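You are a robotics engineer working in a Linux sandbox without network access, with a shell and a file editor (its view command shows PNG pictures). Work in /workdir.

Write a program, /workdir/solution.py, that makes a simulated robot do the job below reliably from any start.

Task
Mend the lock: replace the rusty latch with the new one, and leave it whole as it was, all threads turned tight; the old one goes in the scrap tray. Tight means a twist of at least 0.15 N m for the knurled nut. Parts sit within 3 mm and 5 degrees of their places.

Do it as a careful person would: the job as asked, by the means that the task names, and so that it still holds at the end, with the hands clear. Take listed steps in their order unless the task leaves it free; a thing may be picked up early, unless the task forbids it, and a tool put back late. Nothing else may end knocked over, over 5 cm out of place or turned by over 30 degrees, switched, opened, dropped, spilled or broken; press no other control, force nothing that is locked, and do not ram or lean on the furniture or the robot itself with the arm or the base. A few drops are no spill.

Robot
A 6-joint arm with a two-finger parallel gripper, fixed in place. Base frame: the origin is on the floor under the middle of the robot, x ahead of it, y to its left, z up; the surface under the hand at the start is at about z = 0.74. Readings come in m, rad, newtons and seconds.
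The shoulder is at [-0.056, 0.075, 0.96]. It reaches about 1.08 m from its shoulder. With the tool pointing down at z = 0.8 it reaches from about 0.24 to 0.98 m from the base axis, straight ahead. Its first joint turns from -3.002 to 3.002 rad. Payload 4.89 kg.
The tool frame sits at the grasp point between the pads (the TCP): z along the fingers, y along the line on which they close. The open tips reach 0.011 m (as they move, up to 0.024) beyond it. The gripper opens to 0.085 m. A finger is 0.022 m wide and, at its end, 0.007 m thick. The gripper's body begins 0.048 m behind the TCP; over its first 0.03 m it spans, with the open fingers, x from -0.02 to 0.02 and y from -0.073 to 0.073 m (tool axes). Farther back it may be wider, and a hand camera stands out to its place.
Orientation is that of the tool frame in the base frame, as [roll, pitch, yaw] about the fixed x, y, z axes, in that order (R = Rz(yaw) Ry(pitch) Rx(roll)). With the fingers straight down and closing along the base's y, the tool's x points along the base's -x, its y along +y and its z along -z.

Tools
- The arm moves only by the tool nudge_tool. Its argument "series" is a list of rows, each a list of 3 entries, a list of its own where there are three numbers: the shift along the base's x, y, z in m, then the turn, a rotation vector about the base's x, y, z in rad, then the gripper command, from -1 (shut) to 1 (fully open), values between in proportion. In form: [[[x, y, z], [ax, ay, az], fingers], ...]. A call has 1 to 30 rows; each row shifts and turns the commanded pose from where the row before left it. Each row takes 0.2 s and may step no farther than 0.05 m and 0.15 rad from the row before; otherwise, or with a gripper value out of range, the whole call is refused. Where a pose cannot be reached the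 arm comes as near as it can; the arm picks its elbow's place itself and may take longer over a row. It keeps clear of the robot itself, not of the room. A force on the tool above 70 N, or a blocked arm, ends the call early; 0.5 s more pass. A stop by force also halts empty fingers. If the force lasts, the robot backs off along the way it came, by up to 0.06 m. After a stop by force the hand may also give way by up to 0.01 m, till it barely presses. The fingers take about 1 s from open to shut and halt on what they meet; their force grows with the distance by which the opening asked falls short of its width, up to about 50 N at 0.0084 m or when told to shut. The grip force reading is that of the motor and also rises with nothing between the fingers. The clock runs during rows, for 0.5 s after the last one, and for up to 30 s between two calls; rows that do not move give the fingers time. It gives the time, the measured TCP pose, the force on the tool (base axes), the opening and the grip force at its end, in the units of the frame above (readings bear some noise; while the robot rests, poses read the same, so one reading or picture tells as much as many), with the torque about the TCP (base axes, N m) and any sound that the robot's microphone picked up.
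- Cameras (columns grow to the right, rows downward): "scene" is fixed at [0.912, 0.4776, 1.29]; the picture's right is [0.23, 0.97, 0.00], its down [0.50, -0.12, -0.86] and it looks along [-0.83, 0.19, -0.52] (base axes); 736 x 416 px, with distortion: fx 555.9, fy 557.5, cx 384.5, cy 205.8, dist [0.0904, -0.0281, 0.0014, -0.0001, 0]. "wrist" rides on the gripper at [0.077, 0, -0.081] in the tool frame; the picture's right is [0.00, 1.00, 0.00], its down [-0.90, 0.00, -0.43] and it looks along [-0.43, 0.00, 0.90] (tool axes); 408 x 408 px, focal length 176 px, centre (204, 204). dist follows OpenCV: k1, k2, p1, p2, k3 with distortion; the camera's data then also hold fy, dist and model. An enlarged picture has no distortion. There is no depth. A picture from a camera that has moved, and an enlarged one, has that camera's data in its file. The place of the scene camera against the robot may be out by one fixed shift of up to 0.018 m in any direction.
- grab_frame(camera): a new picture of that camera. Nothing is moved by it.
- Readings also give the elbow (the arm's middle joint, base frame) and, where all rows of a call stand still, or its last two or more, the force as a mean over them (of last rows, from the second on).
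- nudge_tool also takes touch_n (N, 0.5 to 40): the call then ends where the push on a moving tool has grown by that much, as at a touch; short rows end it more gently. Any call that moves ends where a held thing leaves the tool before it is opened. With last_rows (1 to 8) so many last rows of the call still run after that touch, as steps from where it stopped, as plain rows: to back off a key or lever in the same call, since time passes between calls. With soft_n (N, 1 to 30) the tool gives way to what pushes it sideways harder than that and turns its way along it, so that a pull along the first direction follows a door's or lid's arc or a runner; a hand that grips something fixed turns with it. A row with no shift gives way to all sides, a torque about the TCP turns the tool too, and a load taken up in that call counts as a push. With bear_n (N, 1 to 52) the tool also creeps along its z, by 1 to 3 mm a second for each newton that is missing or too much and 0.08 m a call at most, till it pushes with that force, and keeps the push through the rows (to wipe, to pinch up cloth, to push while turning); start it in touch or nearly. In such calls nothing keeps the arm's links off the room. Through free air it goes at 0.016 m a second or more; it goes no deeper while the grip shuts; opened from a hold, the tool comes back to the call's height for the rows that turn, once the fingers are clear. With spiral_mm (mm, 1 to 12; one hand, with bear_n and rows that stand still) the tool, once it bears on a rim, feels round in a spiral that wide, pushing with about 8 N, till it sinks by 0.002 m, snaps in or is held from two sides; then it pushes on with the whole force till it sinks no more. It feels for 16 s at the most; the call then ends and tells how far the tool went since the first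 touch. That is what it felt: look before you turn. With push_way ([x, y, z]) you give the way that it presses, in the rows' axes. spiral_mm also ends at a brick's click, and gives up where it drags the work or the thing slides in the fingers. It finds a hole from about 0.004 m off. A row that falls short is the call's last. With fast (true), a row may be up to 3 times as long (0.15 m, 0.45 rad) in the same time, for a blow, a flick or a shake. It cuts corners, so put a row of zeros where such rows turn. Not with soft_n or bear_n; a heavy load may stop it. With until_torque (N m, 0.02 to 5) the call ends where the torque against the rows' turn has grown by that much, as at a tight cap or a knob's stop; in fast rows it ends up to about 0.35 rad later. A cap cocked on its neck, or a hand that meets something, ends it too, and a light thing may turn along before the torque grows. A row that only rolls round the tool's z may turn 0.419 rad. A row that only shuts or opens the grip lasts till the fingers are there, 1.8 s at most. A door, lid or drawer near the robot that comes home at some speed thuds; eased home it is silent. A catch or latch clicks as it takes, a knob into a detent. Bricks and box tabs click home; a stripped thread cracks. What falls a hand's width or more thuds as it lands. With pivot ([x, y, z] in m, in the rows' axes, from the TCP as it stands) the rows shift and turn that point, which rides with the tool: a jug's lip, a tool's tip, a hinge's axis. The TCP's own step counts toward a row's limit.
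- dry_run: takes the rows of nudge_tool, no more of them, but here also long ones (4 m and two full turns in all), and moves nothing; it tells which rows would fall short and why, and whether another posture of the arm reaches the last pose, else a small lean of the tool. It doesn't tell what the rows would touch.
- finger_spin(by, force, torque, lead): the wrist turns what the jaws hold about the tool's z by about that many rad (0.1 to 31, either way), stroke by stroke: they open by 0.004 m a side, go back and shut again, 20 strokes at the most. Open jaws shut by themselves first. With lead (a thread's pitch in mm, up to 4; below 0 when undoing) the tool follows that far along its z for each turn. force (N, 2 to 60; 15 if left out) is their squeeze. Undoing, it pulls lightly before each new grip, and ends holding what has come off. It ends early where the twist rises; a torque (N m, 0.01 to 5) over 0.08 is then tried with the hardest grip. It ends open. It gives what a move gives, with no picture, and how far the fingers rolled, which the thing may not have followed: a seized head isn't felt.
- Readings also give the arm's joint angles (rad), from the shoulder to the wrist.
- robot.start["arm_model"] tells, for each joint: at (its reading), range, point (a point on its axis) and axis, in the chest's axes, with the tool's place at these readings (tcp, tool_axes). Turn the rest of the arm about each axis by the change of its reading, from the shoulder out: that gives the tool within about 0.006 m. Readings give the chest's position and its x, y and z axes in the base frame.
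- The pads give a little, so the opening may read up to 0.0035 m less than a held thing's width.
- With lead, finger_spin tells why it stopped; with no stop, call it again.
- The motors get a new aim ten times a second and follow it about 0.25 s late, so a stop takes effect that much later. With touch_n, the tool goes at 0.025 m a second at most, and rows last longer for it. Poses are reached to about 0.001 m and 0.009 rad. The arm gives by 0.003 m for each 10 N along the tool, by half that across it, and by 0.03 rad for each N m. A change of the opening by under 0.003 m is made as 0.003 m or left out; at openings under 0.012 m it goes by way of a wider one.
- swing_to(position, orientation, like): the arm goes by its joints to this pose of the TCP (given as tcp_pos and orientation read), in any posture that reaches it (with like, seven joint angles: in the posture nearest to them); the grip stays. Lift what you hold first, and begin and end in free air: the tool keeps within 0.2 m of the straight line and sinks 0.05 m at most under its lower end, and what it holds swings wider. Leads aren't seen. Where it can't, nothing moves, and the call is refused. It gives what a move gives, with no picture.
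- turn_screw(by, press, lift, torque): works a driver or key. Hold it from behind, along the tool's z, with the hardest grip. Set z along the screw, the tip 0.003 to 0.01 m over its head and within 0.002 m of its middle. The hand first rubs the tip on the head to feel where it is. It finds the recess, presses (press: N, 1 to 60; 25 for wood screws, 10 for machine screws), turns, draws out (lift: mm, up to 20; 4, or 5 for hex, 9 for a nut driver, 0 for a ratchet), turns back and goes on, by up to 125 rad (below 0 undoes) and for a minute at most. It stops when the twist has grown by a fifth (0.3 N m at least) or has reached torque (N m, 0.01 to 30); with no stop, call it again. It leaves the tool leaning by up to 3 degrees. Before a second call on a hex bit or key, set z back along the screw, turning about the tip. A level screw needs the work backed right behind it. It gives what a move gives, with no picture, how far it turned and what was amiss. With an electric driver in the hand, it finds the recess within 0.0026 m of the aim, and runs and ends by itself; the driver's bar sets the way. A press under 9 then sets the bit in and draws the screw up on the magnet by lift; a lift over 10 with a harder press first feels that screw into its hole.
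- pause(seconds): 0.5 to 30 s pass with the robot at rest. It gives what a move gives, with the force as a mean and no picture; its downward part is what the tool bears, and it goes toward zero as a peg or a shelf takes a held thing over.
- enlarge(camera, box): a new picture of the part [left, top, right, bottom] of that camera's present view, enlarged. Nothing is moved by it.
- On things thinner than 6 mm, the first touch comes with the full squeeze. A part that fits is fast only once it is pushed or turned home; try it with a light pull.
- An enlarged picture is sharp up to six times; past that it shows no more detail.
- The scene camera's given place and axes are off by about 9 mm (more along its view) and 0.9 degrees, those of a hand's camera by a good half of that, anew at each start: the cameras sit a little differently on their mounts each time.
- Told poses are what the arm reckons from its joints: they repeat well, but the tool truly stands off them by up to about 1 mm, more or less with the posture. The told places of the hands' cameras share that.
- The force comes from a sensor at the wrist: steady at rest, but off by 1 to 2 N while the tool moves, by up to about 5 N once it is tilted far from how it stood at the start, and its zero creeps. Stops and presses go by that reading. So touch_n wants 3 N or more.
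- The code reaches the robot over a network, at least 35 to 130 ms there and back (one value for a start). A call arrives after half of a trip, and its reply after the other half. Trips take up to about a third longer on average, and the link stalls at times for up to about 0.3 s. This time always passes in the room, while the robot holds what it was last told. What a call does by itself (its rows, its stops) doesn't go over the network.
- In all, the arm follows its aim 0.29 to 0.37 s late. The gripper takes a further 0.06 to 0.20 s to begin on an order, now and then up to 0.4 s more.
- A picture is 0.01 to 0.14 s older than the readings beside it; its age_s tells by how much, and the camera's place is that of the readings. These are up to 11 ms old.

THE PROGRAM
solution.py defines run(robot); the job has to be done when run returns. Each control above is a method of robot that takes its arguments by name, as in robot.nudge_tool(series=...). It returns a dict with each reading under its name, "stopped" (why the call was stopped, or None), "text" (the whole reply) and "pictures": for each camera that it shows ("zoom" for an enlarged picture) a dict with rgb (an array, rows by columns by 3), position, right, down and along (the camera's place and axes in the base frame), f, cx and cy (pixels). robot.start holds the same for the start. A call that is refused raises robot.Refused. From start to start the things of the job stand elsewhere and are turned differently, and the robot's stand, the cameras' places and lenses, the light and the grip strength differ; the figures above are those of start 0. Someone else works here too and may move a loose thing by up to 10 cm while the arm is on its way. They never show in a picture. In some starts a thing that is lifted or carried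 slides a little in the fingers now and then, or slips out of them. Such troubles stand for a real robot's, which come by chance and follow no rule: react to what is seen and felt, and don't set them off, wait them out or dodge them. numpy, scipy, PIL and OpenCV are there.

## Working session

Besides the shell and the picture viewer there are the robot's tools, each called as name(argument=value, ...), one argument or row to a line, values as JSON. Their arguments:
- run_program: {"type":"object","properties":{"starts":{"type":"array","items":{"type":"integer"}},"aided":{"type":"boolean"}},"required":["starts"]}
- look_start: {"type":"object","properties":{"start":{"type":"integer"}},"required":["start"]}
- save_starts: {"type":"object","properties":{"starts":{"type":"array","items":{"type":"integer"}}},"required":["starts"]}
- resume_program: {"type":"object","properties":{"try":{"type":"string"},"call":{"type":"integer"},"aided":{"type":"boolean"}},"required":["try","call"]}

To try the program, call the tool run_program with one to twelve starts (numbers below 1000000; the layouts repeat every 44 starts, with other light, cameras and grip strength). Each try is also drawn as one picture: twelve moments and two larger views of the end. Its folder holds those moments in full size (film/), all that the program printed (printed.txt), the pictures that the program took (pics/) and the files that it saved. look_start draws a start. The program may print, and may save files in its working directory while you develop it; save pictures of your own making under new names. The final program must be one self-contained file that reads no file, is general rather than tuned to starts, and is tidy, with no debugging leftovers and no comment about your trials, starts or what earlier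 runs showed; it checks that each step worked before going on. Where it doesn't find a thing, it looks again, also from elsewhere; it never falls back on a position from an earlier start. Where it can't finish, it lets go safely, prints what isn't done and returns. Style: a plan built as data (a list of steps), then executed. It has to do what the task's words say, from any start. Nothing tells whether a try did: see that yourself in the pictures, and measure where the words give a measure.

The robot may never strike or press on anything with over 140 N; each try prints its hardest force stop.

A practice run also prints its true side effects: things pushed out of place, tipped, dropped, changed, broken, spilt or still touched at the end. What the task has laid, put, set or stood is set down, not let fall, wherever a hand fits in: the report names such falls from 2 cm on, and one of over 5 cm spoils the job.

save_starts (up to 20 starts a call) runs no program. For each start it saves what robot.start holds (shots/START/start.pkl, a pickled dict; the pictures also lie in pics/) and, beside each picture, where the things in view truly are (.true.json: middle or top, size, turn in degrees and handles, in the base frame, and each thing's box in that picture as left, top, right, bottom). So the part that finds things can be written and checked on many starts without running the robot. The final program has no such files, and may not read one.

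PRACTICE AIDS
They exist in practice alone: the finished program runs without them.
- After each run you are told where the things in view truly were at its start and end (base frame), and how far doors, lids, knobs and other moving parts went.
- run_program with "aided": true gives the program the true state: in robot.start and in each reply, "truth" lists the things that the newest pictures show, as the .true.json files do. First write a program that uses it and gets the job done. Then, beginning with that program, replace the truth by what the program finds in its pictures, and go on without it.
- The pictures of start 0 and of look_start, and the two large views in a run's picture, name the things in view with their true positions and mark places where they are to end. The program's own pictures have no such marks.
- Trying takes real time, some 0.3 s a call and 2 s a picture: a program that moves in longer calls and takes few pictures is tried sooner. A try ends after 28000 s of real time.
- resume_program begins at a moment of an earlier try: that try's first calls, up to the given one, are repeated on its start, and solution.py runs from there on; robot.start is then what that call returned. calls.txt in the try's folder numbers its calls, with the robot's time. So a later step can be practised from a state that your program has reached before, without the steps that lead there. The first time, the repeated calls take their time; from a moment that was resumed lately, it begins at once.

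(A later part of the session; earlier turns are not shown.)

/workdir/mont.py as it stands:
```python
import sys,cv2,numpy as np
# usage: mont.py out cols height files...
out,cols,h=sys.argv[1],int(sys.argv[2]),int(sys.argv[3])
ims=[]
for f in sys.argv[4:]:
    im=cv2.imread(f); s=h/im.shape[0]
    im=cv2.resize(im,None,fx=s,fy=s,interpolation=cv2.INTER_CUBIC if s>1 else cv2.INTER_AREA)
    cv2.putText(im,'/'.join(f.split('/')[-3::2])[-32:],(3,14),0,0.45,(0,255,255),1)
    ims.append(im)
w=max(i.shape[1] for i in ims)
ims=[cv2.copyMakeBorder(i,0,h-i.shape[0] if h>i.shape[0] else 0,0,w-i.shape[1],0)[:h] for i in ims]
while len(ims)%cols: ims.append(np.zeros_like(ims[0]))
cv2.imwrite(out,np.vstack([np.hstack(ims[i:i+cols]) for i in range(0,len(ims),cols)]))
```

run_program(
  starts=[0],
  aided=true,
)

```text
start 0: the program ran to its end; ended at 219 s after 36 calls; force stops 0; side effects: lock nut is still touched; picture: runs/005_start0/film.png
truly, at the start (base frame, m): new latch middle [0.25, 0.624, 0.748], turned -95.0 degrees; lock cover middle [0.405, 0.7, 0.794], turned 0.0 degrees; knurled nut middle [0.358, 0.672, 0.791], turned 0.0 degrees; knurled nut middle [0.449, 0.697, 0.791], turned 0.0 degrees; rusty latch middle [0.426, 0.719, 0.769], turned 0.0 degrees; scrap tray top [0.054, 0.583, 0.744], turned -46.0 degrees; scrap tray middle [0.054, 0.583, 0.751], turned -46.0 degrees
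truly, at the end (base frame, m): new latch middle [0.25, 0.624, 0.748], turned -95.0 degrees; lock cover middle [0.405, 0.7, 0.794], turned 0.0 degrees; knurled nut middle [0.358, 0.672, 0.801], turned 29.0 degrees; knurled nut middle [0.449, 0.697, 0.791], turned 0.0 degrees; rusty latch middle [0.426, 0.719, 0.769], turned 0.0 degrees; scrap tray top [0.054, 0.583, 0.744], turned -46.0 degrees; leaflet middle [0.186, 0.936, 0.873], turned 20.0 degrees; parts board middle [0.655, 0.74, 0.767], turned 0.0 degrees; scrap tray middle [0.054, 0.583, 0.751], turned -46.0 degrees; leather sole middle [0.655, 0.799, 0.779], turned 0.0 degrees
], 'size': [0.23, 0.078, 0.039], 'yaw': 0.0, 'tilt': 0, 'foot_top_z': [0.76, 0.799]}
       {'name': 'cork filler', 'centre': [0.709, 0.691, 0.762], 'size': [0.05, 0.054, 0.004], 'yaw': 0.0, 'tilt': 0, 'foot_top_z': [0.76, 0.764]}
       {'name': 'toe plate', 'centre': [0.769, 0.691, 0.762], 'size': [0.024, 0.054, 0.004], 'yaw': 0.0, 'tilt': 0, 'foot_top_z': [0.76, 0.764]}
finger_spin t 218.6 p [0.357, 0.6721, 0.8223] o [3.129, 0.004, 0.518] F [0.3, -0.3, 0.1] T [0.06, 0.05, -0.01] w 0.0208 49.7 stop it has come off its thread and is still held
    > fingers rolled: -6.807
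    > strokes: 3
    > stopped: it has come off its thread and is still held
       {'name': 'new latch', 'centre': [0.25, 0.624, 0.748], 'size': [0.111, 0.022, 0.017], 'yaw': -95.0, 'tilt': 0, 'foot_top_z': [0.74, 0.757]}
       {'name': 'lock cover', 'centre': [0.405, 0.7, 0.794], 'size': [0.12, 0.086, 0.024], 'yaw': 0.0, 'tilt': 0, 'foot_top_z': [0.782, 0.806]}
       {'name': 'knurled nut', 'centre': [0.358, 0.672, 0.801], 'size': [0.022, 0.021, 0.013], 'yaw': 29.0, 'tilt': 2, 'foot_top_z': [0.794, 0.808]}
       {'name': 'knurled nut', 'centre': [0.449, 0.697, 0.791], 'size': [0.022, 0.021, 0.013], 'yaw': 0.0, 'tilt': 0, 'foot_top_z': [0.785, 0.798]}
       {'name': 'rusty latch', 'centre': [0.426, 0.719, 0.769], 'size': [0.111, 0.022, 0.017], 'yaw': 0.0, 'tilt': 0, 'foot_top_z': [0.761, 0.778]}
       {'name': 'scrap tray', 'top': [0.054, 0.583, 0.744], 'size': [0.148, 0.088], 'yaw': -46.0}
       {'name': 'shank', 'centre': [0.603, 0.69, 0.779], 'size': [0.107, 0.016, 0.038], 'yaw': 0.0, 'tilt': 0, 'foot_top_z': [0.76, 0.798]}
       {'name': 'leaflet', 'centre': [0.186, 0.936, 0.873], 'size': [0.42, 0.193, 0.265], 'yaw': 20.0, 'tilt': 0, 'foot_top_z': [0.74, 1.005]}
       {'name': 'parts board', 'centre': [0.655, 0.74, 0.767], 'size': [0.26, 0.23, 0.054], 'yaw': 0.0, 'tilt': 0, 'foot_top_z': [0.74, 0.794]}
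       {'name': 'scrap tray', 'centre': [0.054, 0.583, 0.751], 'size': [0.16, 0.1, 0.022], 'yaw': -46.0, 'tilt': 0, 'foot_top_z': [0.74, 0.762]}
       {'name': 'leather sole', 'centre': [0.655, 0.799, 0.779], 'size': [0.23, 0.078, 0.039], 'yaw': 0.0, 'tilt': 0, 'foot_top_z': [0.76, 0.799]}
       {'name': 'cork filler', 'centre': [0.709, 0.691, 0.762], 'size': [0.05, 0.054, 0.004], 'yaw': 0.0, 'tilt': 0, 'foot_top_z': [0.76, 0.764]}
       {'name': 'toe plate', 'centre': [0.769, 0.691, 0.762], 'size': [0.024, 0.054, 0.004], 'yaw': 0.0, 'tilt': 0, 'foot_top_z': [0.76, 0.764]}
```

View /workdir/pics/top0.png

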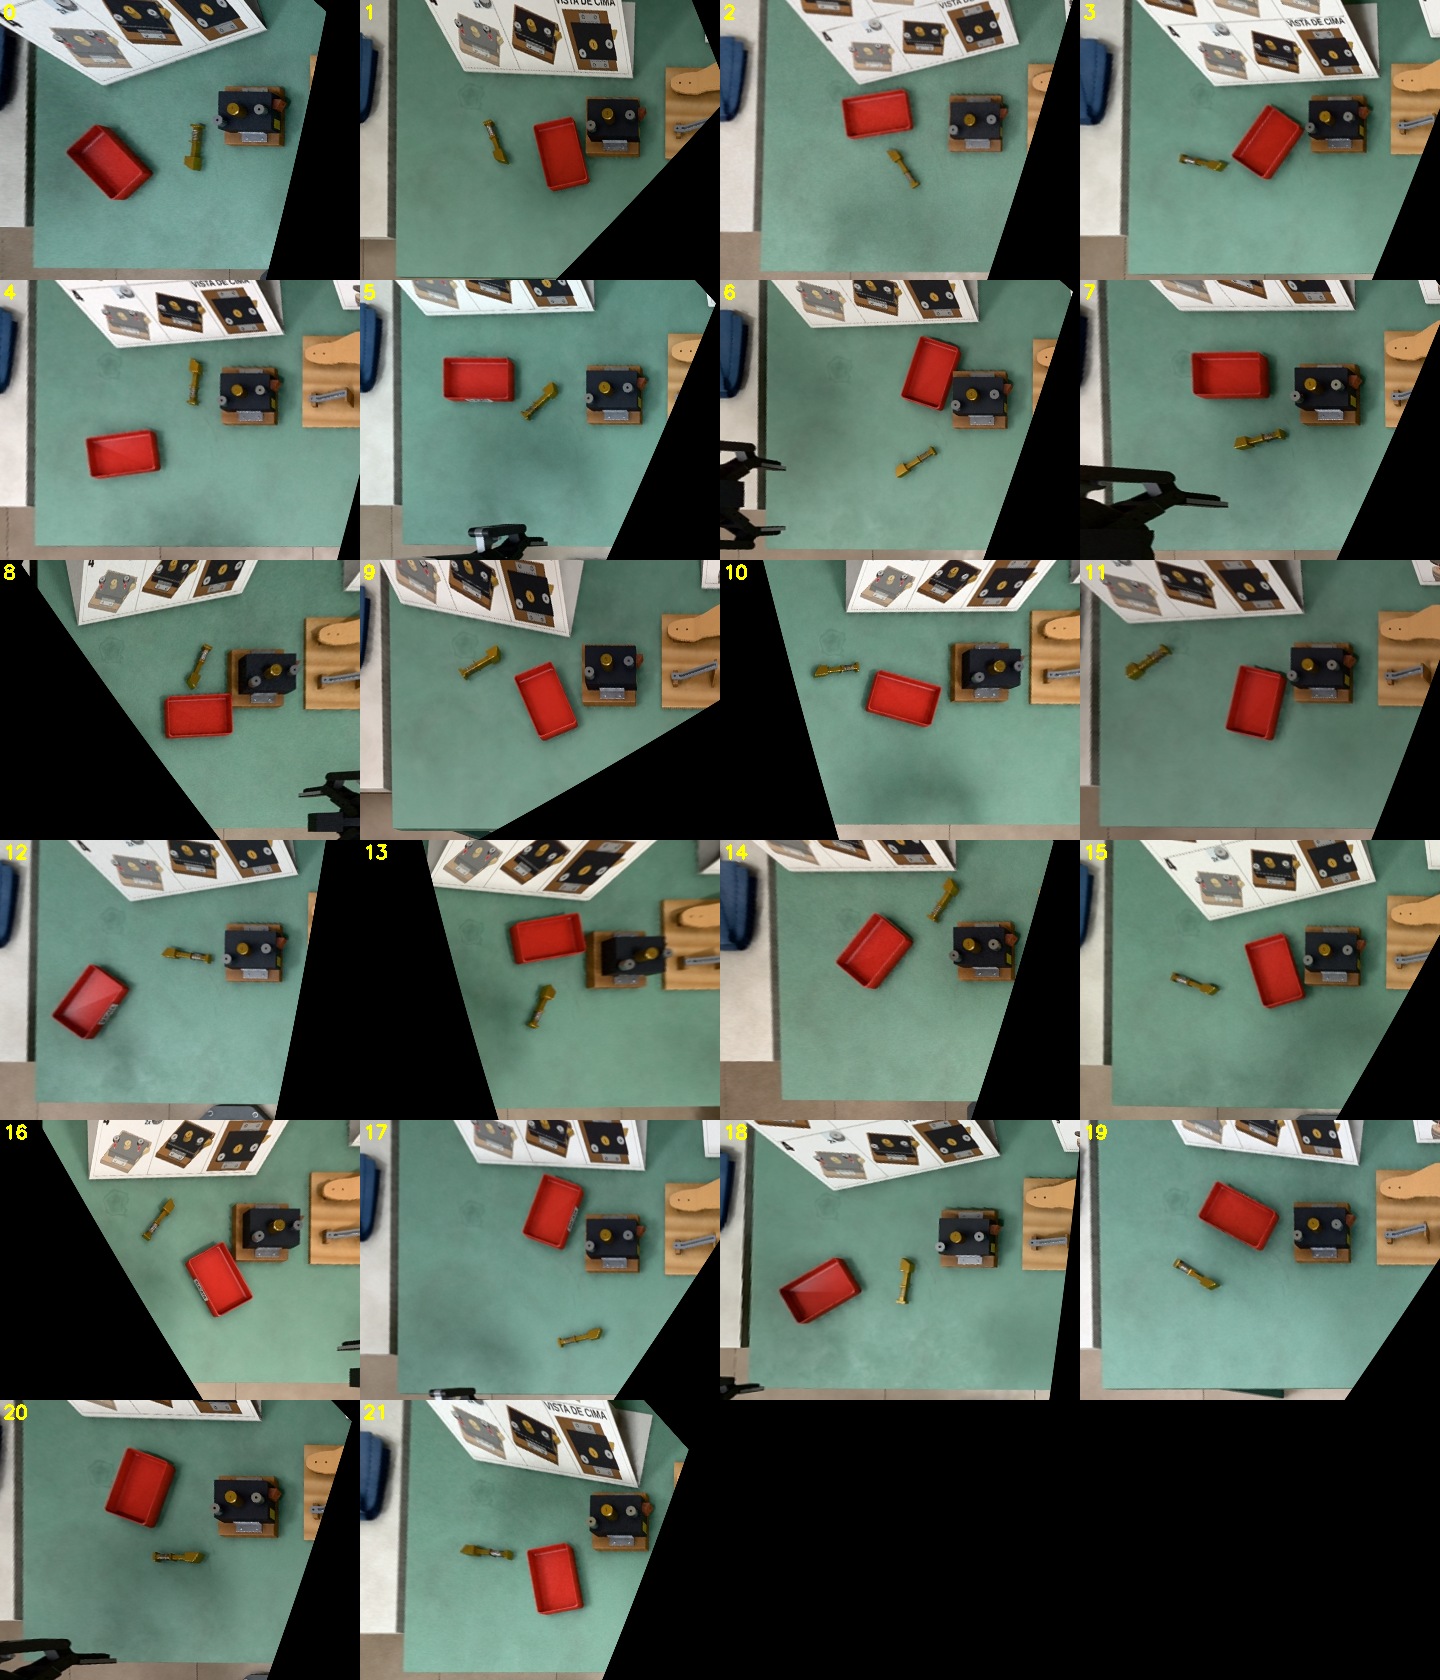

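```bash
cd /workdir; grep -v "{'name'" runs/005_start0/printed.txt | cut -c1-220; ls runs/005_start0/pics | grep png; P=runs/005_start0/pics; python3 mont.py pics/m.png 3 300 $P/*zoom.png
```

```text
go t 2.2 p [0.3002, 0.5495, 0.8599] o [3.14, -0.002, -3.14] F [0.5, -0.6, 0.2] T [0.1, 0.07, 0.0] w 0.0404 0.0 stop None
go t 3.5 p [0.3, 0.5203, 0.7756] o [3.14, -0.002, -3.14] F [0.3, 0.3, 0.5] T [-0.03, 0.04, 0.0] w 0.0404 0.0 stop None
grip t 4.9 p [0.2999, 0.5203, 0.7754] o [-3.141, 0.007, -3.139] F [0.0, 0.0, 0.3] T [0.03, -0.01, 0.01] w 0.0852 0.2 stop None
    > mean force: [0.17, 0.06, 0.24]
touch 0.085 t 8.5 p [0.3003, 0.5205, 0.7508] o [-3.141, 0.007, -3.139] F [0.6, 0.0, 0.6] T [0.02, 0.08, 0.01] w 0.0852 0.4 stop stopped in row 15: the force on the tool changed by as much as was asked; the commanded pose
    > stopped in row 15: the force on the tool changed by as much as was asked; the commanded pose now lies on the row's line, as far along as the tool got
go t 9.4 p [0.2991, 0.5197, 0.7752] o [3.138, -0.001, 3.135] F [-0.1, -0.3, -0.2] T [0.04, 0.0, -0.01] w 0.0852 0.0 stop None
grip t 10.6 p [0.2991, 0.5199, 0.7753] o [3.138, -0.001, 3.135] F [0.2, -0.5, -0.4] T [0.06, 0.04, -0.02] w 0.0604 0.0 stop None
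    > mean force: [0.18, -0.34, -0.29]
touch 0.06 t 13.3 p [0.299, 0.52, 0.7586] o [3.14, -0.001, 3.135] F [0.3, 0.0, 1.3] T [0.04, 0.05, 0.02] w 0.0604 0.1 stop stopped in row 11: the force on the tool changed by as much as was asked; the commanded pose now 
    > stopped in row 11: the force on the tool changed by as much as was asked; the commanded pose now lies on the row's line, as far along as the tool got
go t 14.2 p [0.3002, 0.5198, 0.7748] o [-3.14, -0.002, -3.14] F [0.7, 0.2, 0.3] T [-0.02, 0.12, 0.0] w 0.0604 0.0 stop None
grip t 15.4 p [0.3002, 0.5198, 0.7747] o [-3.138, -0.002, -3.14] F [0.8, 0.1, 0.0] T [-0.02, 0.14, 0.01] w 0.0404 0.1 stop None
    > mean force: [0.6, -0.03, -0.05]
touch 0.04 t 17.8 p [0.3008, 0.5202, 0.7623] o [-3.138, -0.002, -3.14] F [0.5, -0.4, 1.1] T [0.04, 0.08, 0.02] w 0.0404 0.1 stop stopped in row 9: the force on the tool changed by as much as was asked; the commanded pose
    > stopped in row 9: the force on the tool changed by as much as was asked; the commanded pose now lies on the row's line, as far along as the tool got
go t 18.6 p [0.2993, 0.5202, 0.7745] o [3.138, 0.0, -3.14] F [0.8, -0.6, 0.1] T [0.1, 0.11, -0.02] w 0.0404 0.1 stop None
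grip t 19.7 p [0.2994, 0.5202, 0.7746] o [3.138, 0.0, -3.14] F [0.8, -0.6, 0.4] T [0.09, 0.12, -0.02] w 0.0304 0.0 stop None
    > mean force: [0.62, -0.49, 0.3]
touch 0.03 t 21.9 p [0.2993, 0.5198, 0.7633] o [3.138, 0.0, -3.14] F [0.5, -0.3, 0.6] T [0.09, 0.06, 0.01] w 0.0304 0.0 stop stopped in row 8: the force on the tool changed by as much as was asked; the commanded pose now
    > stopped in row 8: the force on the tool changed by as much as was asked; the commanded pose now lies on the row's line, as far along as the tool got
go t 22.8 p [0.3006, 0.5197, 0.7747] o [-3.138, -0.001, -3.14] F [0.4, 0.1, -0.2] T [-0.01, 0.1, -0.01] w 0.0304 0.1 stop None
grip t 23.8 p [0.3005, 0.5197, 0.7747] o [-3.138, -0.001, -3.14] F [0.2, 0.0, -0.3] T [0.0, 0.06, -0.01] w 0.0224 0.1 stop None
    > mean force: [0.27, 0.15, -0.18]
touch 0.022 t 26.0 p [0.3, 0.5201, 0.7636] o [-3.138, -0.001, -3.14] F [0.5, 0.0, 0.5] T [0.0, 0.04, -0.01] w 0.0224 0.0 stop stopped in row 8: the force on the tool changed by as much as was asked; the commanded pose no
    > stopped in row 8: the force on the tool changed by as much as was asked; the commanded pose now lies on the row's line, as far along as the tool got
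go t 26.9 p [0.2996, 0.52, 0.7754] o [-3.138, -0.001, -3.14] F [0.4, 0.1, -0.2] T [-0.01, 0.07, -0.03] w 0.0224 0.0 stop None
grip t 27.9 p [0.2996, 0.5199, 0.7755] o [3.137, 0.0, -3.14] F [0.6, 0.2, -0.8] T [-0.02, 0.1, -0.01] w 0.0124 0.1 stop None
    > mean force: [0.4, 0.13, -0.63]
touch 0.012 t 30.0 p [0.3, 0.5201, 0.764] o [3.137, 0.0, -3.14] F [0.2, 0.1, 0.2] T [0.01, 0.02, 0.02] w 0.0124 0.1 stop stopped in row 8: the force on the tool changed by as much as was asked; the commanded pose now lie
    > stopped in row 8: the force on the tool changed by as much as was asked; the commanded pose now lies on the row's line, as far along as the tool got
go t 30.9 p [0.2999, 0.5199, 0.7745] o [-3.138, -0.001, 3.135] F [0.5, -0.5, 0.1] T [0.07, 0.1, 0.0] w 0.0124 0.1 stop None
grip t 31.9 p [0.2999, 0.5199, 0.7746] o [-3.138, -0.001, 3.135] F [0.4, -0.4, 0.1] T [0.07, 0.08, 0.0] w 0.0 35.7 stop None
    > mean force: [0.36, -0.37, 0.07]
touch 0 t 34.2 p [0.3001, 0.5202, 0.7636] o [-3.138, -0.001, 3.135] F [0.4, -0.5, 0.4] T [0.07, 0.09, 0.01] w 0.0 35.9 stop stopped in row 8: the force on the tool changed by as much as was asked; the commanded pose now 
    > stopped in row 8: the force on the tool changed by as much as was asked; the commanded pose now lies on the row's line, as far along as the tool got
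go t 35.4 p [0.2999, 0.5199, 0.86] o [3.14, 0.002, -3.14] F [0.3, -0.4, -0.2] T [0.07, 0.06, -0.05] w 0.036 0.0 stop None
go t 37.1 p [0.3576, 0.6719, 0.85] o [-3.14, 0.0, -3.14] F [0.8, -0.3, 0.1] T [0.05, 0.11, -0.01] w 0.036 0.1 stop None
go t 38.5 p [0.3591, 0.6713, 0.8111] o [3.14, 0.002, -3.14] F [0.2, -0.2, 0.3] T [0.05, 0.03, 0.0] w 0.036 0.1 stop None
grip t 40.1 p [0.3588, 0.6721, 0.8112] o [3.138, 0.002, -3.14] F [1.2, 4.2, 0.4] T [0.06, 0.04, -0.01] w 0.0208 49.7 stop None
    > mean force: [0.43, 1.89, 0.54]
finger_spin t 65.4 p [0.357, 0.6722, 0.8125] o [-3.14, 0.007, -0.004] F [0.6, 0.0, 0.0] T [-0.01, 0.09, -0.02] w 0.032 0.0 stop None
    > mean force: [0.62, 0.12, 0.12]
    > fingers rolled: -6.283
    > strokes: 3
finger_spin t 126.2 p [0.3573, 0.6725, 0.8145] o [3.126, 0.011, -0.009] F [0.4, -0.3, 0.2] T [0.06, 0.05, -0.02] w 0.032 0.1 stop None
    > mean force: [0.39, -0.5, 0.19]
    > fingers rolled: -12.566
    > strokes: 5
finger_spin t 187.0 p [0.3574, 0.6726, 0.8163] o [3.123, -0.002, -0.01] F [0.4, -0.3, 0.0] T [0.05, 0.08, -0.01] w 0.032 0.0 stop None
    > mean force: [0.31, -0.34, 0.0]
    > fingers rolled: -12.566
    > strokes: 5
finger_spin t 218.6 p [0.357, 0.6721, 0.8223] o [3.129, 0.004, 0.518] F [0.3, -0.3, 0.1] T [0.06, 0.05, -0.01] w 0.0208 49.7 stop it has come off its thread and is still held
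    > fingers rolled: -6.807
    > strokes: 3
    > stopped: it has come off its thread and is still held
000_scene.png
000_wrist.png
032_zoom.png
034_zoom.png
037_zoom.png
040_zoom.png
043_zoom.png
046_zoom.png
```

View /workdir/pics/m.png

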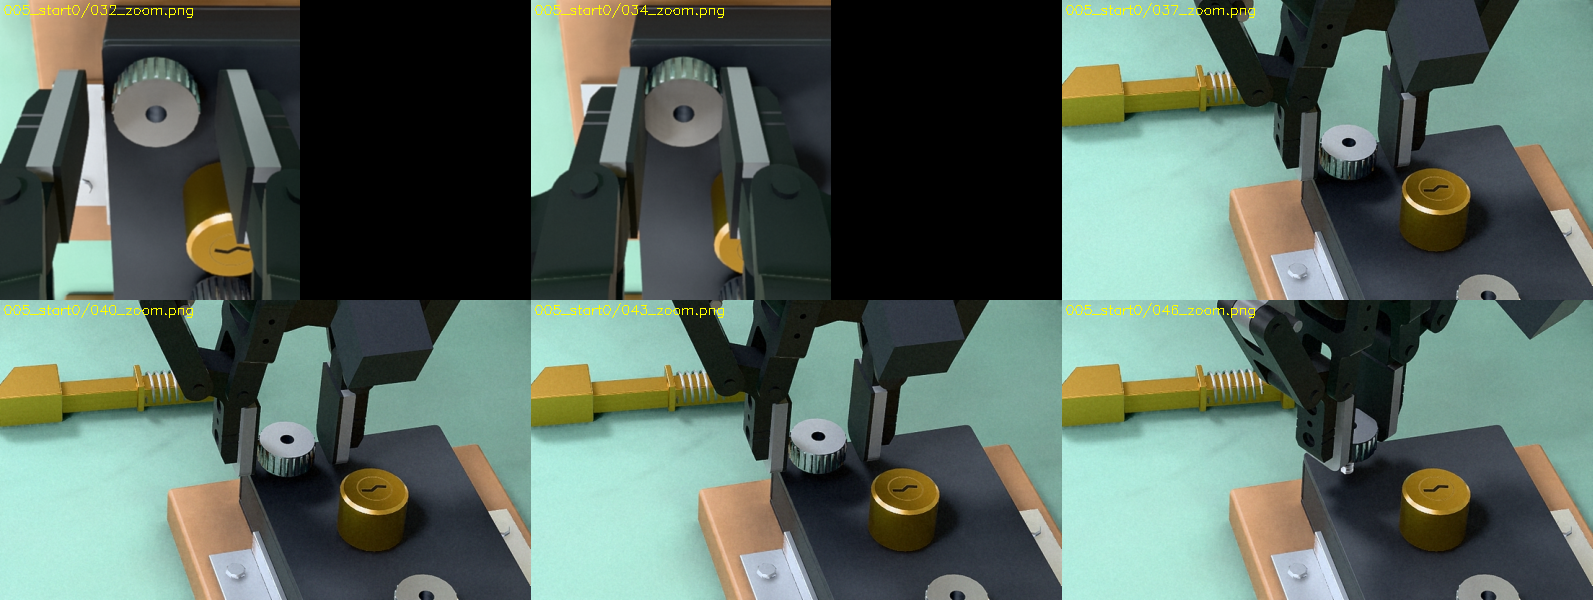

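View /workdir/pics/top1.png

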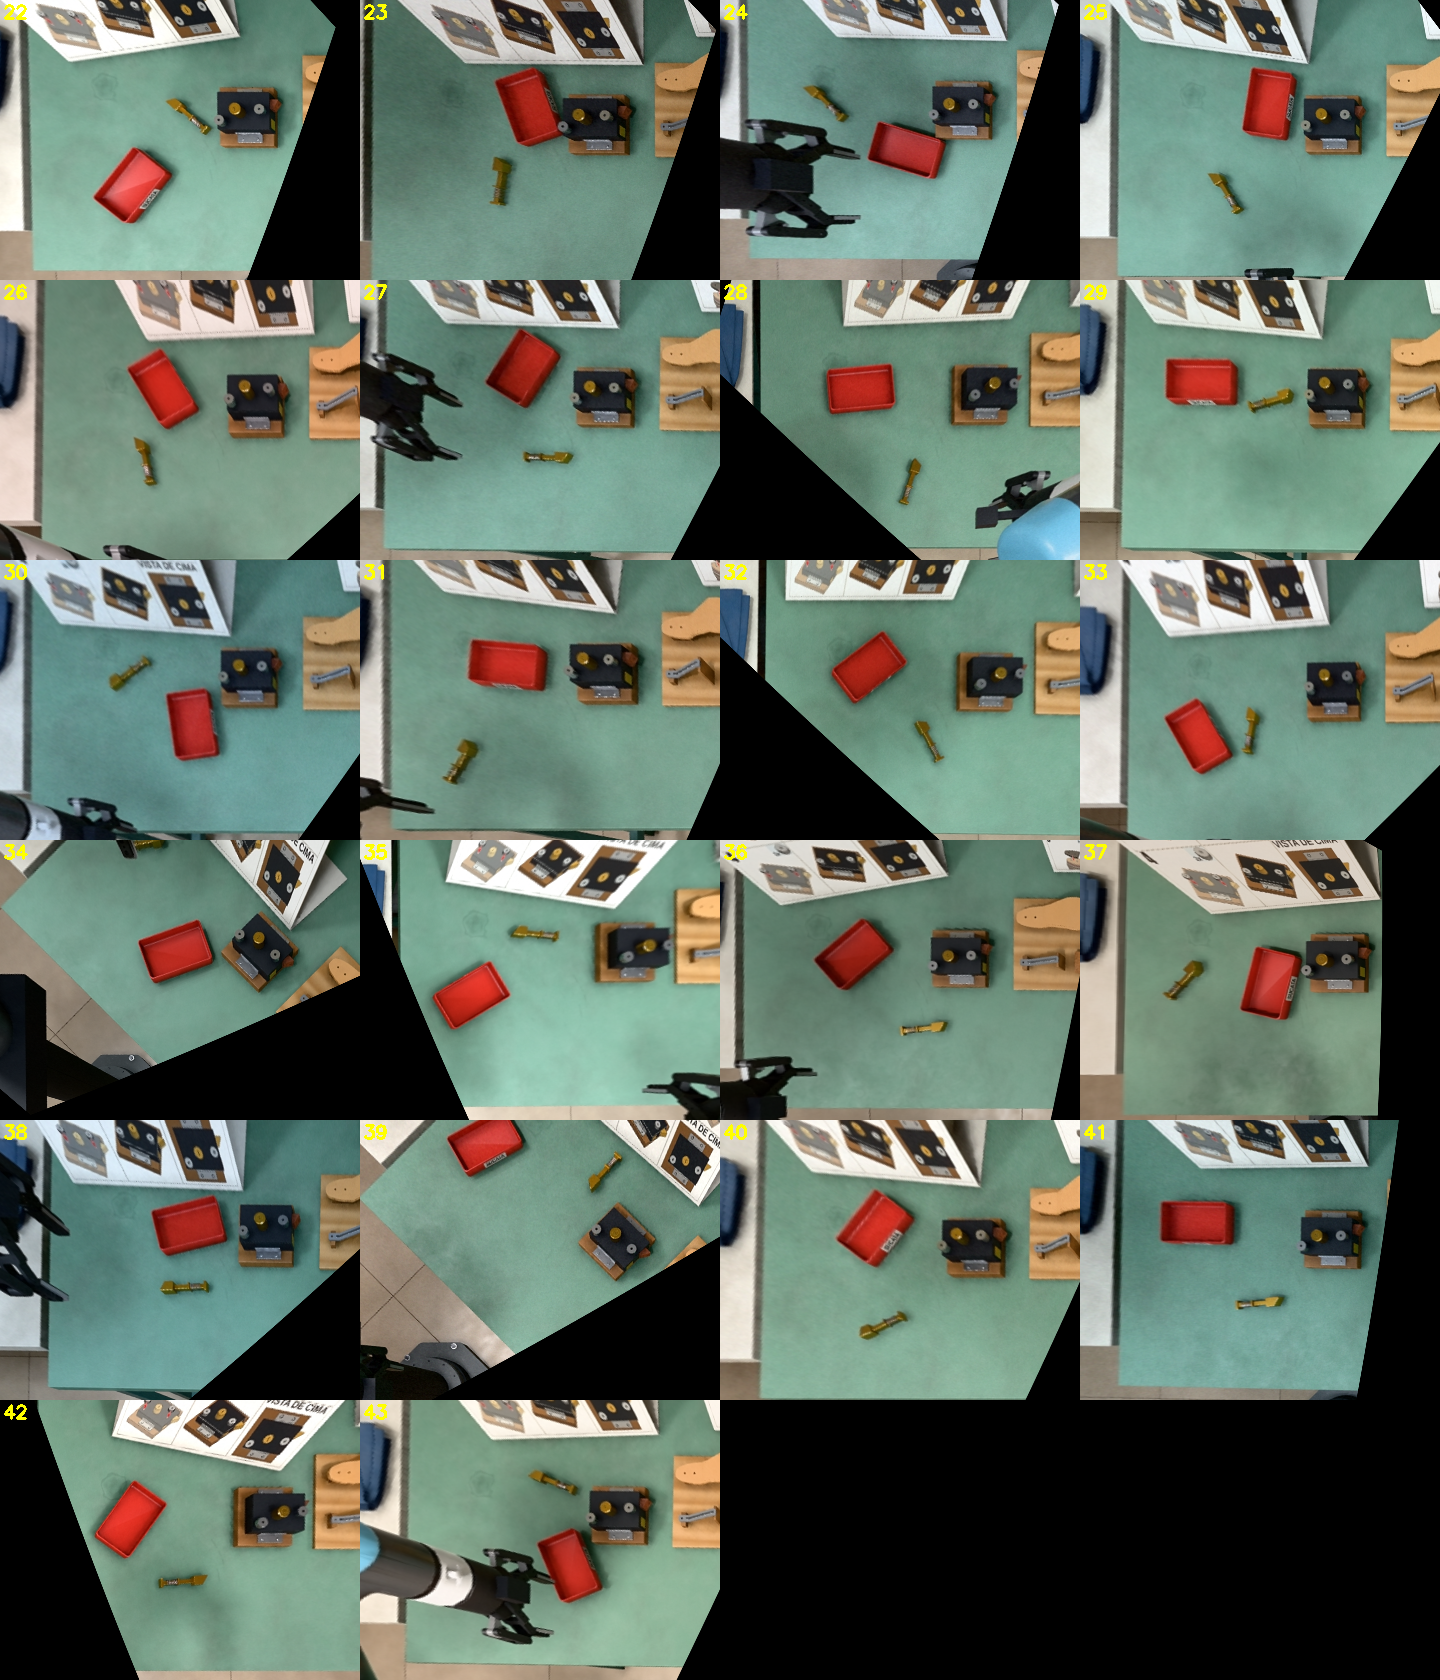

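```bash
cd /workdir; tail -4 runs/005_start0/calls.txt; cat > lib.py <<'E'
import numpy as np, pickle
from scipy.spatial.transform import Rotation as Rot
def Rof(r): return Rot.from_euler('xyz', r['orientation'])
def down(yaw): return Rot.from_euler('z',yaw)*Rot.from_euler('y',np.pi)
def G(w): return float(np.clip(w/0.085*2-1,-1,1))
class A:
    def __init__(s,robot,g=1):
        s.robot=robot; s.r=robot.start; s.g=g; s.sync()
    def sync(s):
        s.p=np.array(s.r['tcp_pos']); s.R=Rof(s.r)
    def yaw(s):
        x=s.R.apply([-1,0,0]); a=np.arctan2(x[1],x[0]); j=s.r['joint angles']; ref=j[0]-j[6]
        return ref+(a-ref+np.pi)%(2*np.pi)-np.pi
    def show(s,tag):
        r=s.r
        print(tag,'t',r['time'],'p',r['tcp_pos'],'e',np.round((r['tcp_pos']-s.p)*1e3,1),np.round((Rof(r)*s.R.inv()).as_rotvec()*1e3),'F',r['ft_force'],'T',r['wrist_torque'],'w',r['gripper_width'],r['grip_force'],'j',r['joint angles'][6])
        for l in r['text'].split('\n'):
            if l.split(':')[0] not in ('time','tcp_pos','orientation','ft_force','wrist_torque','gripper_width','grip_force','joint angles','elbow','chest position','chest axes',"joints allow a turn about the tool's z of"): print('    >',l)
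    def go(s,p,yaw=None,g=None,step=0.04,tag='go',still=0,**kw):
        if g is not None: s.g=g
        d=np.array(p)-s.p; rows=[]
        y0=s.yaw(); y1=y0 if yaw is None else yaw
        n=int(max(1,np.ceil(np.linalg.norm(d)/step),np.ceil(abs(y1-y0)/0.13)))
        R=s.R
        for i in range(n):
            R2=down(y0+(y1-y0)*(i+1)/n) if yaw is not None else R
            rows.append([list(d/n),list((R2*R.inv()).as_rotvec()),s.g]); R=R2
        rows+=[[[0,0,0],[0,0,0],s.g]]*still
        for i in range(0,len(rows),30):
            s.r=s.robot.nudge_tool(series=rows[i:i+30],**kw)
        s.p=np.array(p,float); s.R=R
        if s.r['stopped']: s.p[2]=s.r['tcp_pos'][2]
        s.show(tag); return s.r
    def by(s,d,**kw): return s.go(s.p+d,**kw)
    def grip(s,w):
        s.g=G(w); s.r=s.robot.nudge_tool(series=[[[0,0,0],[0,0,0],s.g]]); s.show('grip')
    def call(s,name,**kw):
        s.r=getattr(s.robot,name)(**kw); s.sync(); s.show(name); return s.r
    def zoom(s,box): return s.robot.enlarge(camera='wrist',box=box)
    def wz(s,P,half=50):
        d=Rof(s.r).inv().apply(np.array(P)-s.r['tcp_pos'])-[0.077,0,-0.081]
        z=d@[-0.43,0,0.903]; u=204+176.4*d[1]/z; v=204+176.4*(d@[-0.903,0,-0.43])/z
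        u=np.clip(u,half,408-half);v=np.clip(v,half,408-half)
        r=s.zoom([int(u-half),int(v-half),int(u-half)+2*half,int(v-half)+2*half]); s.truth(r); return r
    def truth(s,r):
        for t in r.get('truth',[]):
            if t['name'] in('knurled nut','lock cover','new latch','rusty latch'): print('      ',t['name'],t['centre'],t['yaw'],t['tilt'],t['foot_top_z'])
    def szoom(s,P,half=45):
        p=s.robot.grab_frame(camera='scene')['pictures']['scene']
        d=np.array(P)-p['position']; u=p['f']*(d@p['right'])/(d@p['along'])+p['cx']; v=p['f']*(d@p['down'])/(d@p['along'])+p['cy']
        r=s.robot.enlarge(camera='scene',box=[int(u-half*1.77),int(v-half),int(u+half*1.77),int(v+half)]); s.truth(r)
E
cat > body.py <<'E'
def run(robot):
    a=A(robot,-1)
    a.by([0,0,0.03])
    a.go([0.36,0.50,0.85],0)
    a.wz(a.p+[0,0,-0.02],34)
    for i in range(6): a.by([0.0002,0,0],tag='fine x')
    for i in range(6): a.by([0,-0.0002,0],tag='fine y')
    for i in range(4): a.by([-0.0003,0.0003,0],tag='fine xy')
    a.go([0.36,0.50,0.775],0)
    a.by([0,0,-0.02],touch_n=4,step=0.002)
    a.grip(0.036); a.by([0,0,0.09])
    a.go([0.449,0.697,0.85],0)
    a.go([0.449,0.697,0.811],0,step=0.01)
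    a.call('finger_spin',by=-31,force=15,torque=1.0,lead=-1.0)
    a.call('finger_spin',by=-31,force=15,lead=-1.0)
    a.g=-1
    a.by([0,0,0.03])
    a.go([0.42,0.50,0.85],0)
    a.go([0.42,0.50,0.775],0)
    a.by([0,0,-0.02],touch_n=4,step=0.002)
    a.grip(0.045); a.by([0,0,0.09])
    a.go([0.40,0.692,0.86],0)
    a.wz([0.405,0.70,0.785],80)
    a.wz([0.358,0.672,0.785],34)
    a.go([0.40,0.692,0.812],0,step=0.01)
    a.wz([0.405,0.70,0.785],80)
    a.szoom([0.405,0.70,0.785])
E
cat lib.py body.py > solution.py
```

```text
33 187.0 s finger_spin
34 187.1 s enlarge
35 218.6 s finger_spin
36 218.7 s enlarge
```

resume_program(
  try="005_start0",
  call=35,
  aided=true,
)

```text
start 0: the program ran to its end; ended at 409 s after 40 calls; force stops 0; side effects: none; picture: runs/006_start0/film.png
truly, at the start (base frame, m): new latch middle [0.25, 0.624, 0.748], turned -95.0 degrees; lock cover middle [0.405, 0.7, 0.794], turned 0.0 degrees; knurled nut middle [0.358, 0.672, 0.791], turned 0.0 degrees; knurled nut middle [0.449, 0.697, 0.791], turned 0.0 degrees; rusty latch middle [0.426, 0.719, 0.769], turned 0.0 degrees; scrap tray top [0.054, 0.583, 0.744], turned -46.0 degrees; scrap tray middle [0.054, 0.583, 0.751], turned -46.0 degrees
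truly, at the end (base frame, m): new latch middle [0.25, 0.624, 0.748], turned -95.0 degrees; lock cover middle [0.405, 0.7, 0.794], turned 0.0 degrees; knurled nut middle [0.36, 0.501, 0.746], turned -180.0 degrees; knurled nut middle [0.449, 0.697, 0.795], turned 19.0 degrees; rusty latch middle [0.426, 0.719, 0.769], turned 0.0 degrees; shank middle [0.603, 0.69, 0.779], turned 0.0 degrees; parts board middle [0.655, 0.74, 0.767], turned 0.0 degrees; leather sole middle [0.655, 0.799, 0.779], turned 0.0 degrees; leaflet middle [0.186, 0.936, 0.873], turned 20.0 degrees; scrap tray middle [0.054, 0.583, 0.751], turned -46.0 degrees
13]
    > fingers rolled: -15.708
    > strokes: 6
go t 393.2 p [0.448, 0.6968, 0.8459] e [-0.3 -0.3  0.2] [0. 0. 0.] F [0.9, -0.1, 0.4] T [0.02, 0.17, -0.02] w 0.0 40.7 j -2.594
go t 399.3 p [0.4219, 0.5004, 0.851] e [1.9 0.4 1. ] [-4. -2.  4.] F [0.3, 0.1, -0.1] T [0.0, 0.07, -0.01] w 0.0 40.1 j 0.724
go t 400.4 p [0.4213, 0.5002, 0.7756] e [1.3 0.2 0.6] [-2.  2.  4.] F [0.4, -0.3, 0.4] T [0.05, 0.06, 0.0] w 0.0 39.9 j 0.723
go t 402.8 p [0.4213, 0.4999, 0.7636] e [ 1.3 -0.1  0. ] [1. 2. 4.] F [0.4, 0.0, 1.1] T [-0.02, 0.07, -0.01] w 0.0 40.3 j 0.723
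    > stopped in row 9: the force on the tool changed by as much as was asked; the commanded pose now lies on the row's line, as far along as the tool got
grip t 404.4 p [0.4213, 0.4999, 0.764] e [ 1.3 -0.1  0.4] [1. 0. 4.] F [0.5, 0.1, 0.7] T [-0.01, 0.08, -0.01] w 0.0448 0.0 j 0.721
    > mean force: [0.36, -0.1, 0.97]
go t 405.7 p [0.421, 0.4998, 0.8533] e [ 1.  -0.2 -0.3] [1. 0. 4.] F [0.2, 0.0, -0.1] T [0.02, 0.06, -0.02] w 0.0448 0.0 j 0.723
go t 407.5 p [0.4009, 0.6917, 0.86] e [ 0.9 -0.3  0. ] [-2.  2.  6.] F [0.6, -0.6, 0.0] T [0.07, 0.08, 0.0] w 0.0448 0.1 j 0.934
       new latch [0.25, 0.624, 0.748] -95.0 0 [0.74, 0.757]
       lock cover [0.405, 0.7, 0.794] 0.0 0 [0.782, 0.806]
       knurled nut [0.36, 0.501, 0.746] -180.0 0 [0.74, 0.753]
       knurled nut [0.449, 0.697, 0.795] 19.0 0 [0.789, 0.802]
       rusty latch [0.426, 0.719, 0.769] 0.0 0 [0.761, 0.778]
       new latch [0.25, 0.624, 0.748] -95.0 0 [0.74, 0.757]
       lock cover [0.405, 0.7, 0.794] 0.0 0 [0.782, 0.806]
       knurled nut [0.36, 0.501, 0.746] -180.0 0 [0.74, 0.753]
       knurled nut [0.449, 0.697, 0.795] 19.0 0 [0.789, 0.802]
       rusty latch [0.426, 0.719, 0.769] 0.0 0 [0.761, 0.778]
go t 409.3 p [0.4011, 0.6918, 0.8122] e [ 1.1 -0.2  0.2] [-2.  2.  4.] F [0.5, 0.0, 0.2] T [0.01, 0.09, -0.01] w 0.0448 0.0 j 0.934
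       new latch [0.25, 0.624, 0.748] -95.0 0 [0.74, 0.757]
       lock cover [0.405, 0.7, 0.794] 0.0 0 [0.782, 0.806]
       knurled nut [0.36, 0.501, 0.746] -180.0 0 [0.74, 0.753]
       knurled nut [0.449, 0.697, 0.795] 19.0 0 [0.789, 0.802]
       rusty latch [0.426, 0.719, 0.769] 0.0 0 [0.761, 0.778]
       new latch [0.25, 0.624, 0.748] -95.0 0 [0.74, 0.757]
       lock cover [0.405, 0.7, 0.794] 0.0 0 [0.782, 0.806]
       knurled nut [0.36, 0.501, 0.746] -180.0 0 [0.74, 0.753]
       knurled nut [0.449, 0.697, 0.795] 19.0 0 [0.789, 0.802]
       rusty latch [0.426, 0.719, 0.769] 0.0 0 [0.761, 0.778]
```

```bash
cd /workdir; grep -v "^      " runs/006_start0/printed.txt | cut -c1-200 | head -50; ls runs/006_start0/pics | grep png; P=runs/006_start0/pics; python3 mont.py pics/m.png 3 408 $P/*zoom.png
```

```text
go t 219.5 p [0.3572, 0.6723, 0.8532] e [0.2 0.2 1. ] [0. 0. 0.] F [0.4, -0.6, 0.1] T [0.08, 0.07, 0.0] w 0.0208 49.7 j -2.684
go t 225.9 p [0.36, 0.5015, 0.85] e [0.  1.5 0. ] [3. 0. 4.] F [0.2, 0.3, -0.3] T [-0.05, 0.05, -0.01] w 0.0208 49.3 j 0.798
fine x t 226.8 p [0.3599, 0.5016, 0.8498] e [-0.3  1.6 -0.2] [1. 0. 6.] F [0.3, 0.5, -0.3] T [-0.08, 0.07, -0.01] w 0.0208 49.7 j 0.796
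fine x t 227.7 p [0.3599, 0.5016, 0.8499] e [-0.5  1.6 -0.1] [1. 0. 6.] F [0.3, 0.2, -0.5] T [-0.03, 0.07, -0.01] w 0.0208 49.7 j 0.796
fine x t 228.5 p [0.3609, 0.5015, 0.8498] e [ 0.3  1.5 -0.2] [1. 0. 6.] F [0.3, 0.1, -0.5] T [-0.02, 0.06, -0.01] w 0.0208 49.8 j 0.794
fine x t 229.4 p [0.3608, 0.5015, 0.8498] e [ 0.   1.5 -0.2] [1. 0. 6.] F [0.3, 0.1, -0.5] T [-0.02, 0.06, -0.02] w 0.0208 50.1 j 0.794
fine x t 230.3 p [0.3608, 0.5015, 0.8498] e [-0.2  1.5 -0.2] [1. 0. 6.] F [0.2, 0.1, -0.5] T [-0.02, 0.06, -0.02] w 0.0208 49.8 j 0.794
fine x t 231.1 p [0.3608, 0.5015, 0.8498] e [-0.4  1.5 -0.2] [1. 0. 6.] F [0.4, 0.1, -0.4] T [-0.03, 0.07, -0.01] w 0.0208 49.6 j 0.794
fine y t 232.0 p [0.3608, 0.5015, 0.8498] e [-0.4  1.7 -0.2] [1. 0. 6.] F [0.3, 0.2, -0.5] T [-0.04, 0.06, -0.01] w 0.0208 50.1 j 0.794
fine y t 232.8 p [0.3606, 0.5005, 0.8495] e [-0.6  0.9 -0.5] [1. 0. 6.] F [0.8, -0.2, -0.2] T [0.04, 0.15, -0.01] w 0.0208 49.8 j 0.794
fine y t 233.7 p [0.3607, 0.5005, 0.8496] e [-0.5  1.1 -0.4] [1. 0. 6.] F [0.7, -0.2, -0.3] T [0.03, 0.14, 0.0] w 0.0208 49.8 j 0.794
fine y t 234.5 p [0.3607, 0.5005, 0.8496] e [-0.5  1.3 -0.4] [1. 0. 6.] F [0.8, -0.4, -0.3] T [0.05, 0.15, -0.01] w 0.0208 50.1 j 0.794
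fine y t 235.4 p [0.3607, 0.5005, 0.8496] e [-0.5  1.5 -0.4] [1. 0. 6.] F [0.5, -0.3, -0.3] T [0.04, 0.11, 0.0] w 0.0208 49.9 j 0.794
fine y t 236.2 p [0.3607, 0.5005, 0.8496] e [-0.5  1.7 -0.4] [1. 0. 6.] F [0.6, -0.2, -0.4] T [0.03, 0.12, -0.01] w 0.0208 49.7 j 0.794
fine xy t 237.1 p [0.3607, 0.5005, 0.8496] e [-0.2  1.4 -0.4] [1. 0. 6.] F [0.9, -0.3, -0.3] T [0.04, 0.16, -0.01] w 0.0208 49.9 j 0.794
fine xy t 237.9 p [0.3607, 0.5005, 0.8496] e [ 0.1  1.1 -0.4] [1. 0. 6.] F [0.7, -0.3, -0.3] T [0.04, 0.13, -0.01] w 0.0208 50.3 j 0.794
fine xy t 238.8 p [0.3607, 0.5005, 0.8496] e [ 0.4  0.8 -0.4] [1. 0. 6.] F [0.6, -0.2, -0.3] T [0.04, 0.12, 0.0] w 0.0208 49.6 j 0.794
fine xy t 239.6 p [0.3596, 0.5007, 0.8496] e [-0.4  0.7 -0.4] [1. 0. 6.] F [0.6, -0.2, 0.0] T [0.03, 0.09, -0.02] w 0.0208 49.9 j 0.796
go t 240.7 p [0.3599, 0.501, 0.7745] e [-0.1  1.  -0.5] [ 3. -2.  6.] F [0.3, -0.5, 0.1] T [0.08, 0.07, 0.01] w 0.0208 50.3 j 0.796
go t 242.5 p [0.3598, 0.501, 0.7678] e [-0.2  1.   0. ] [1. 0. 6.] F [0.5, 0.2, 0.1] T [-0.01, 0.05, 0.01] w 0.0208 50.1 j 0.796
    > stopped in row 6: the force on the tool changed by as much as was asked; the commanded pose now lies on the row's line, as far along as the tool got
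grip t 243.8 p [0.3598, 0.501, 0.7678] e [-0.2  1.   0. ] [1. 0. 6.] F [0.5, 0.2, 0.0] T [-0.03, 0.07, 0.01] w 0.036 0.1 j 0.796
    > mean force: [0.46, 0.0, 0.14]
go t 245.0 p [0.3596, 0.5011, 0.8584] e [-0.4  1.1  0.6] [ 3. -2.  6.] F [0.8, 0.0, 0.1] T [0.0, 0.14, -0.04] w 0.036 0.0 j 0.796
go t 246.9 p [0.4485, 0.6984, 0.8502] e [-0.5  1.4  0.2] [-2. -0.  5.] F [0.8, 0.6, 0.1] T [-0.08, 0.13, -0.01] w 0.036 0.1 j 0.89
go t 248.3 p [0.4485, 0.698, 0.8109] e [-0.5  1.  -0.1] [0. 0. 5.] F [0.3, 0.2, 0.1] T [-0.02, 0.05, 0.01] w 0.036 0.1 j 0.89
finger_spin t 315.2 p [0.4483, 0.6969, 0.8133] e [0. 0. 0.] [0. 0. 0.] F [0.7, 0.0, -0.1] T [0.02, 0.11, -0.02] w 0.032 0.1 j -2.597
    > mean force: [0.61, -0.07, 0.03]
    > fingers rolled: -16.057
    > strokes: 6
finger_spin t 391.7 p [0.4483, 0.6971, 0.8157] e [0. 0. 0.] [0. 0. 0.] F [0.6, 0.0, 0.1] T [-0.01, 0.11, 0.01] w 0.032 0.0 j -2.594
    > mean force: [0.55, -0.09, 0.13]
    > fingers rolled: -15.708
    > strokes: 6
go t 393.2 p [0.448, 0.6968, 0.8459] e [-0.3 -0.3  0.2] [0. 0. 0.] F [0.9, -0.1, 0.4] T [0.02, 0.17, -0.02] w 0.0 40.7 j -2.594
go t 399.3 p [0.4219, 0.5004, 0.851] e [1.9 0.4 1. ] [-4. -2.  4.] F [0.3, 0.1, -0.1] T [0.0, 0.07, -0.01] w 0.0 40.1 j 0.724
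go t 400.4 p [0.4213, 0.5002, 0.7756] e [1.3 0.2 0.6] [-2.  2.  4.] F [0.4, -0.3, 0.4] T [0.05, 0.06, 0.0] w 0.0 39.9 j 0.723
go t 402.8 p [0.4213, 0.4999, 0.7636] e [ 1.3 -0.1  0. ] [1. 2. 4.] F [0.4, 0.0, 1.1] T [-0.02, 0.07, -0.01] w 0.0 40.3 j 0.723
    > stopped in row 9: the force on the tool changed by as much as was asked; the commanded pose now lies on the row's line, as far along as the tool got
grip t 404.4 p [0.4213, 0.4999, 0.764] e [ 1.3 -0.1  0.4] [1. 0. 4.] F [0.5, 0.1, 0.7] T [-0.01, 0.08, -0.01] w 0.0448 0.0 j 0.721
    > mean force: [0.36, -0.1, 0.97]
go t 405.7 p [0.421, 0.4998, 0.8533] e [ 1.  -0.2 -0.3] [1. 0. 4.] F [0.2, 0.0, -0.1] T [0.02, 0.06, -0.02] w 0.0448 0.0 j 0.723
go t 407.5 p [0.4009, 0.6917, 0.86] e [ 0.9 -0.3  0. ] [-2.  2.  6.] F [0.6, -0.6, 0.0] T [0.07, 0.08, 0.0] w 0.0448 0.1 j 0.934
go t 409.3 p [0.4011, 0.6918, 0.8122] e [ 1.1 -0.2  0.2] [-2.  2.  4.] F [0.5, 0.0, 0.2] T [0.01, 0.09, -0.01] w 0.0448 0.0 j 0.934
049_zoom.png
085_zoom.png
086_zoom.png
088_zoom.png
089_scene.png
090_zoom.png
```

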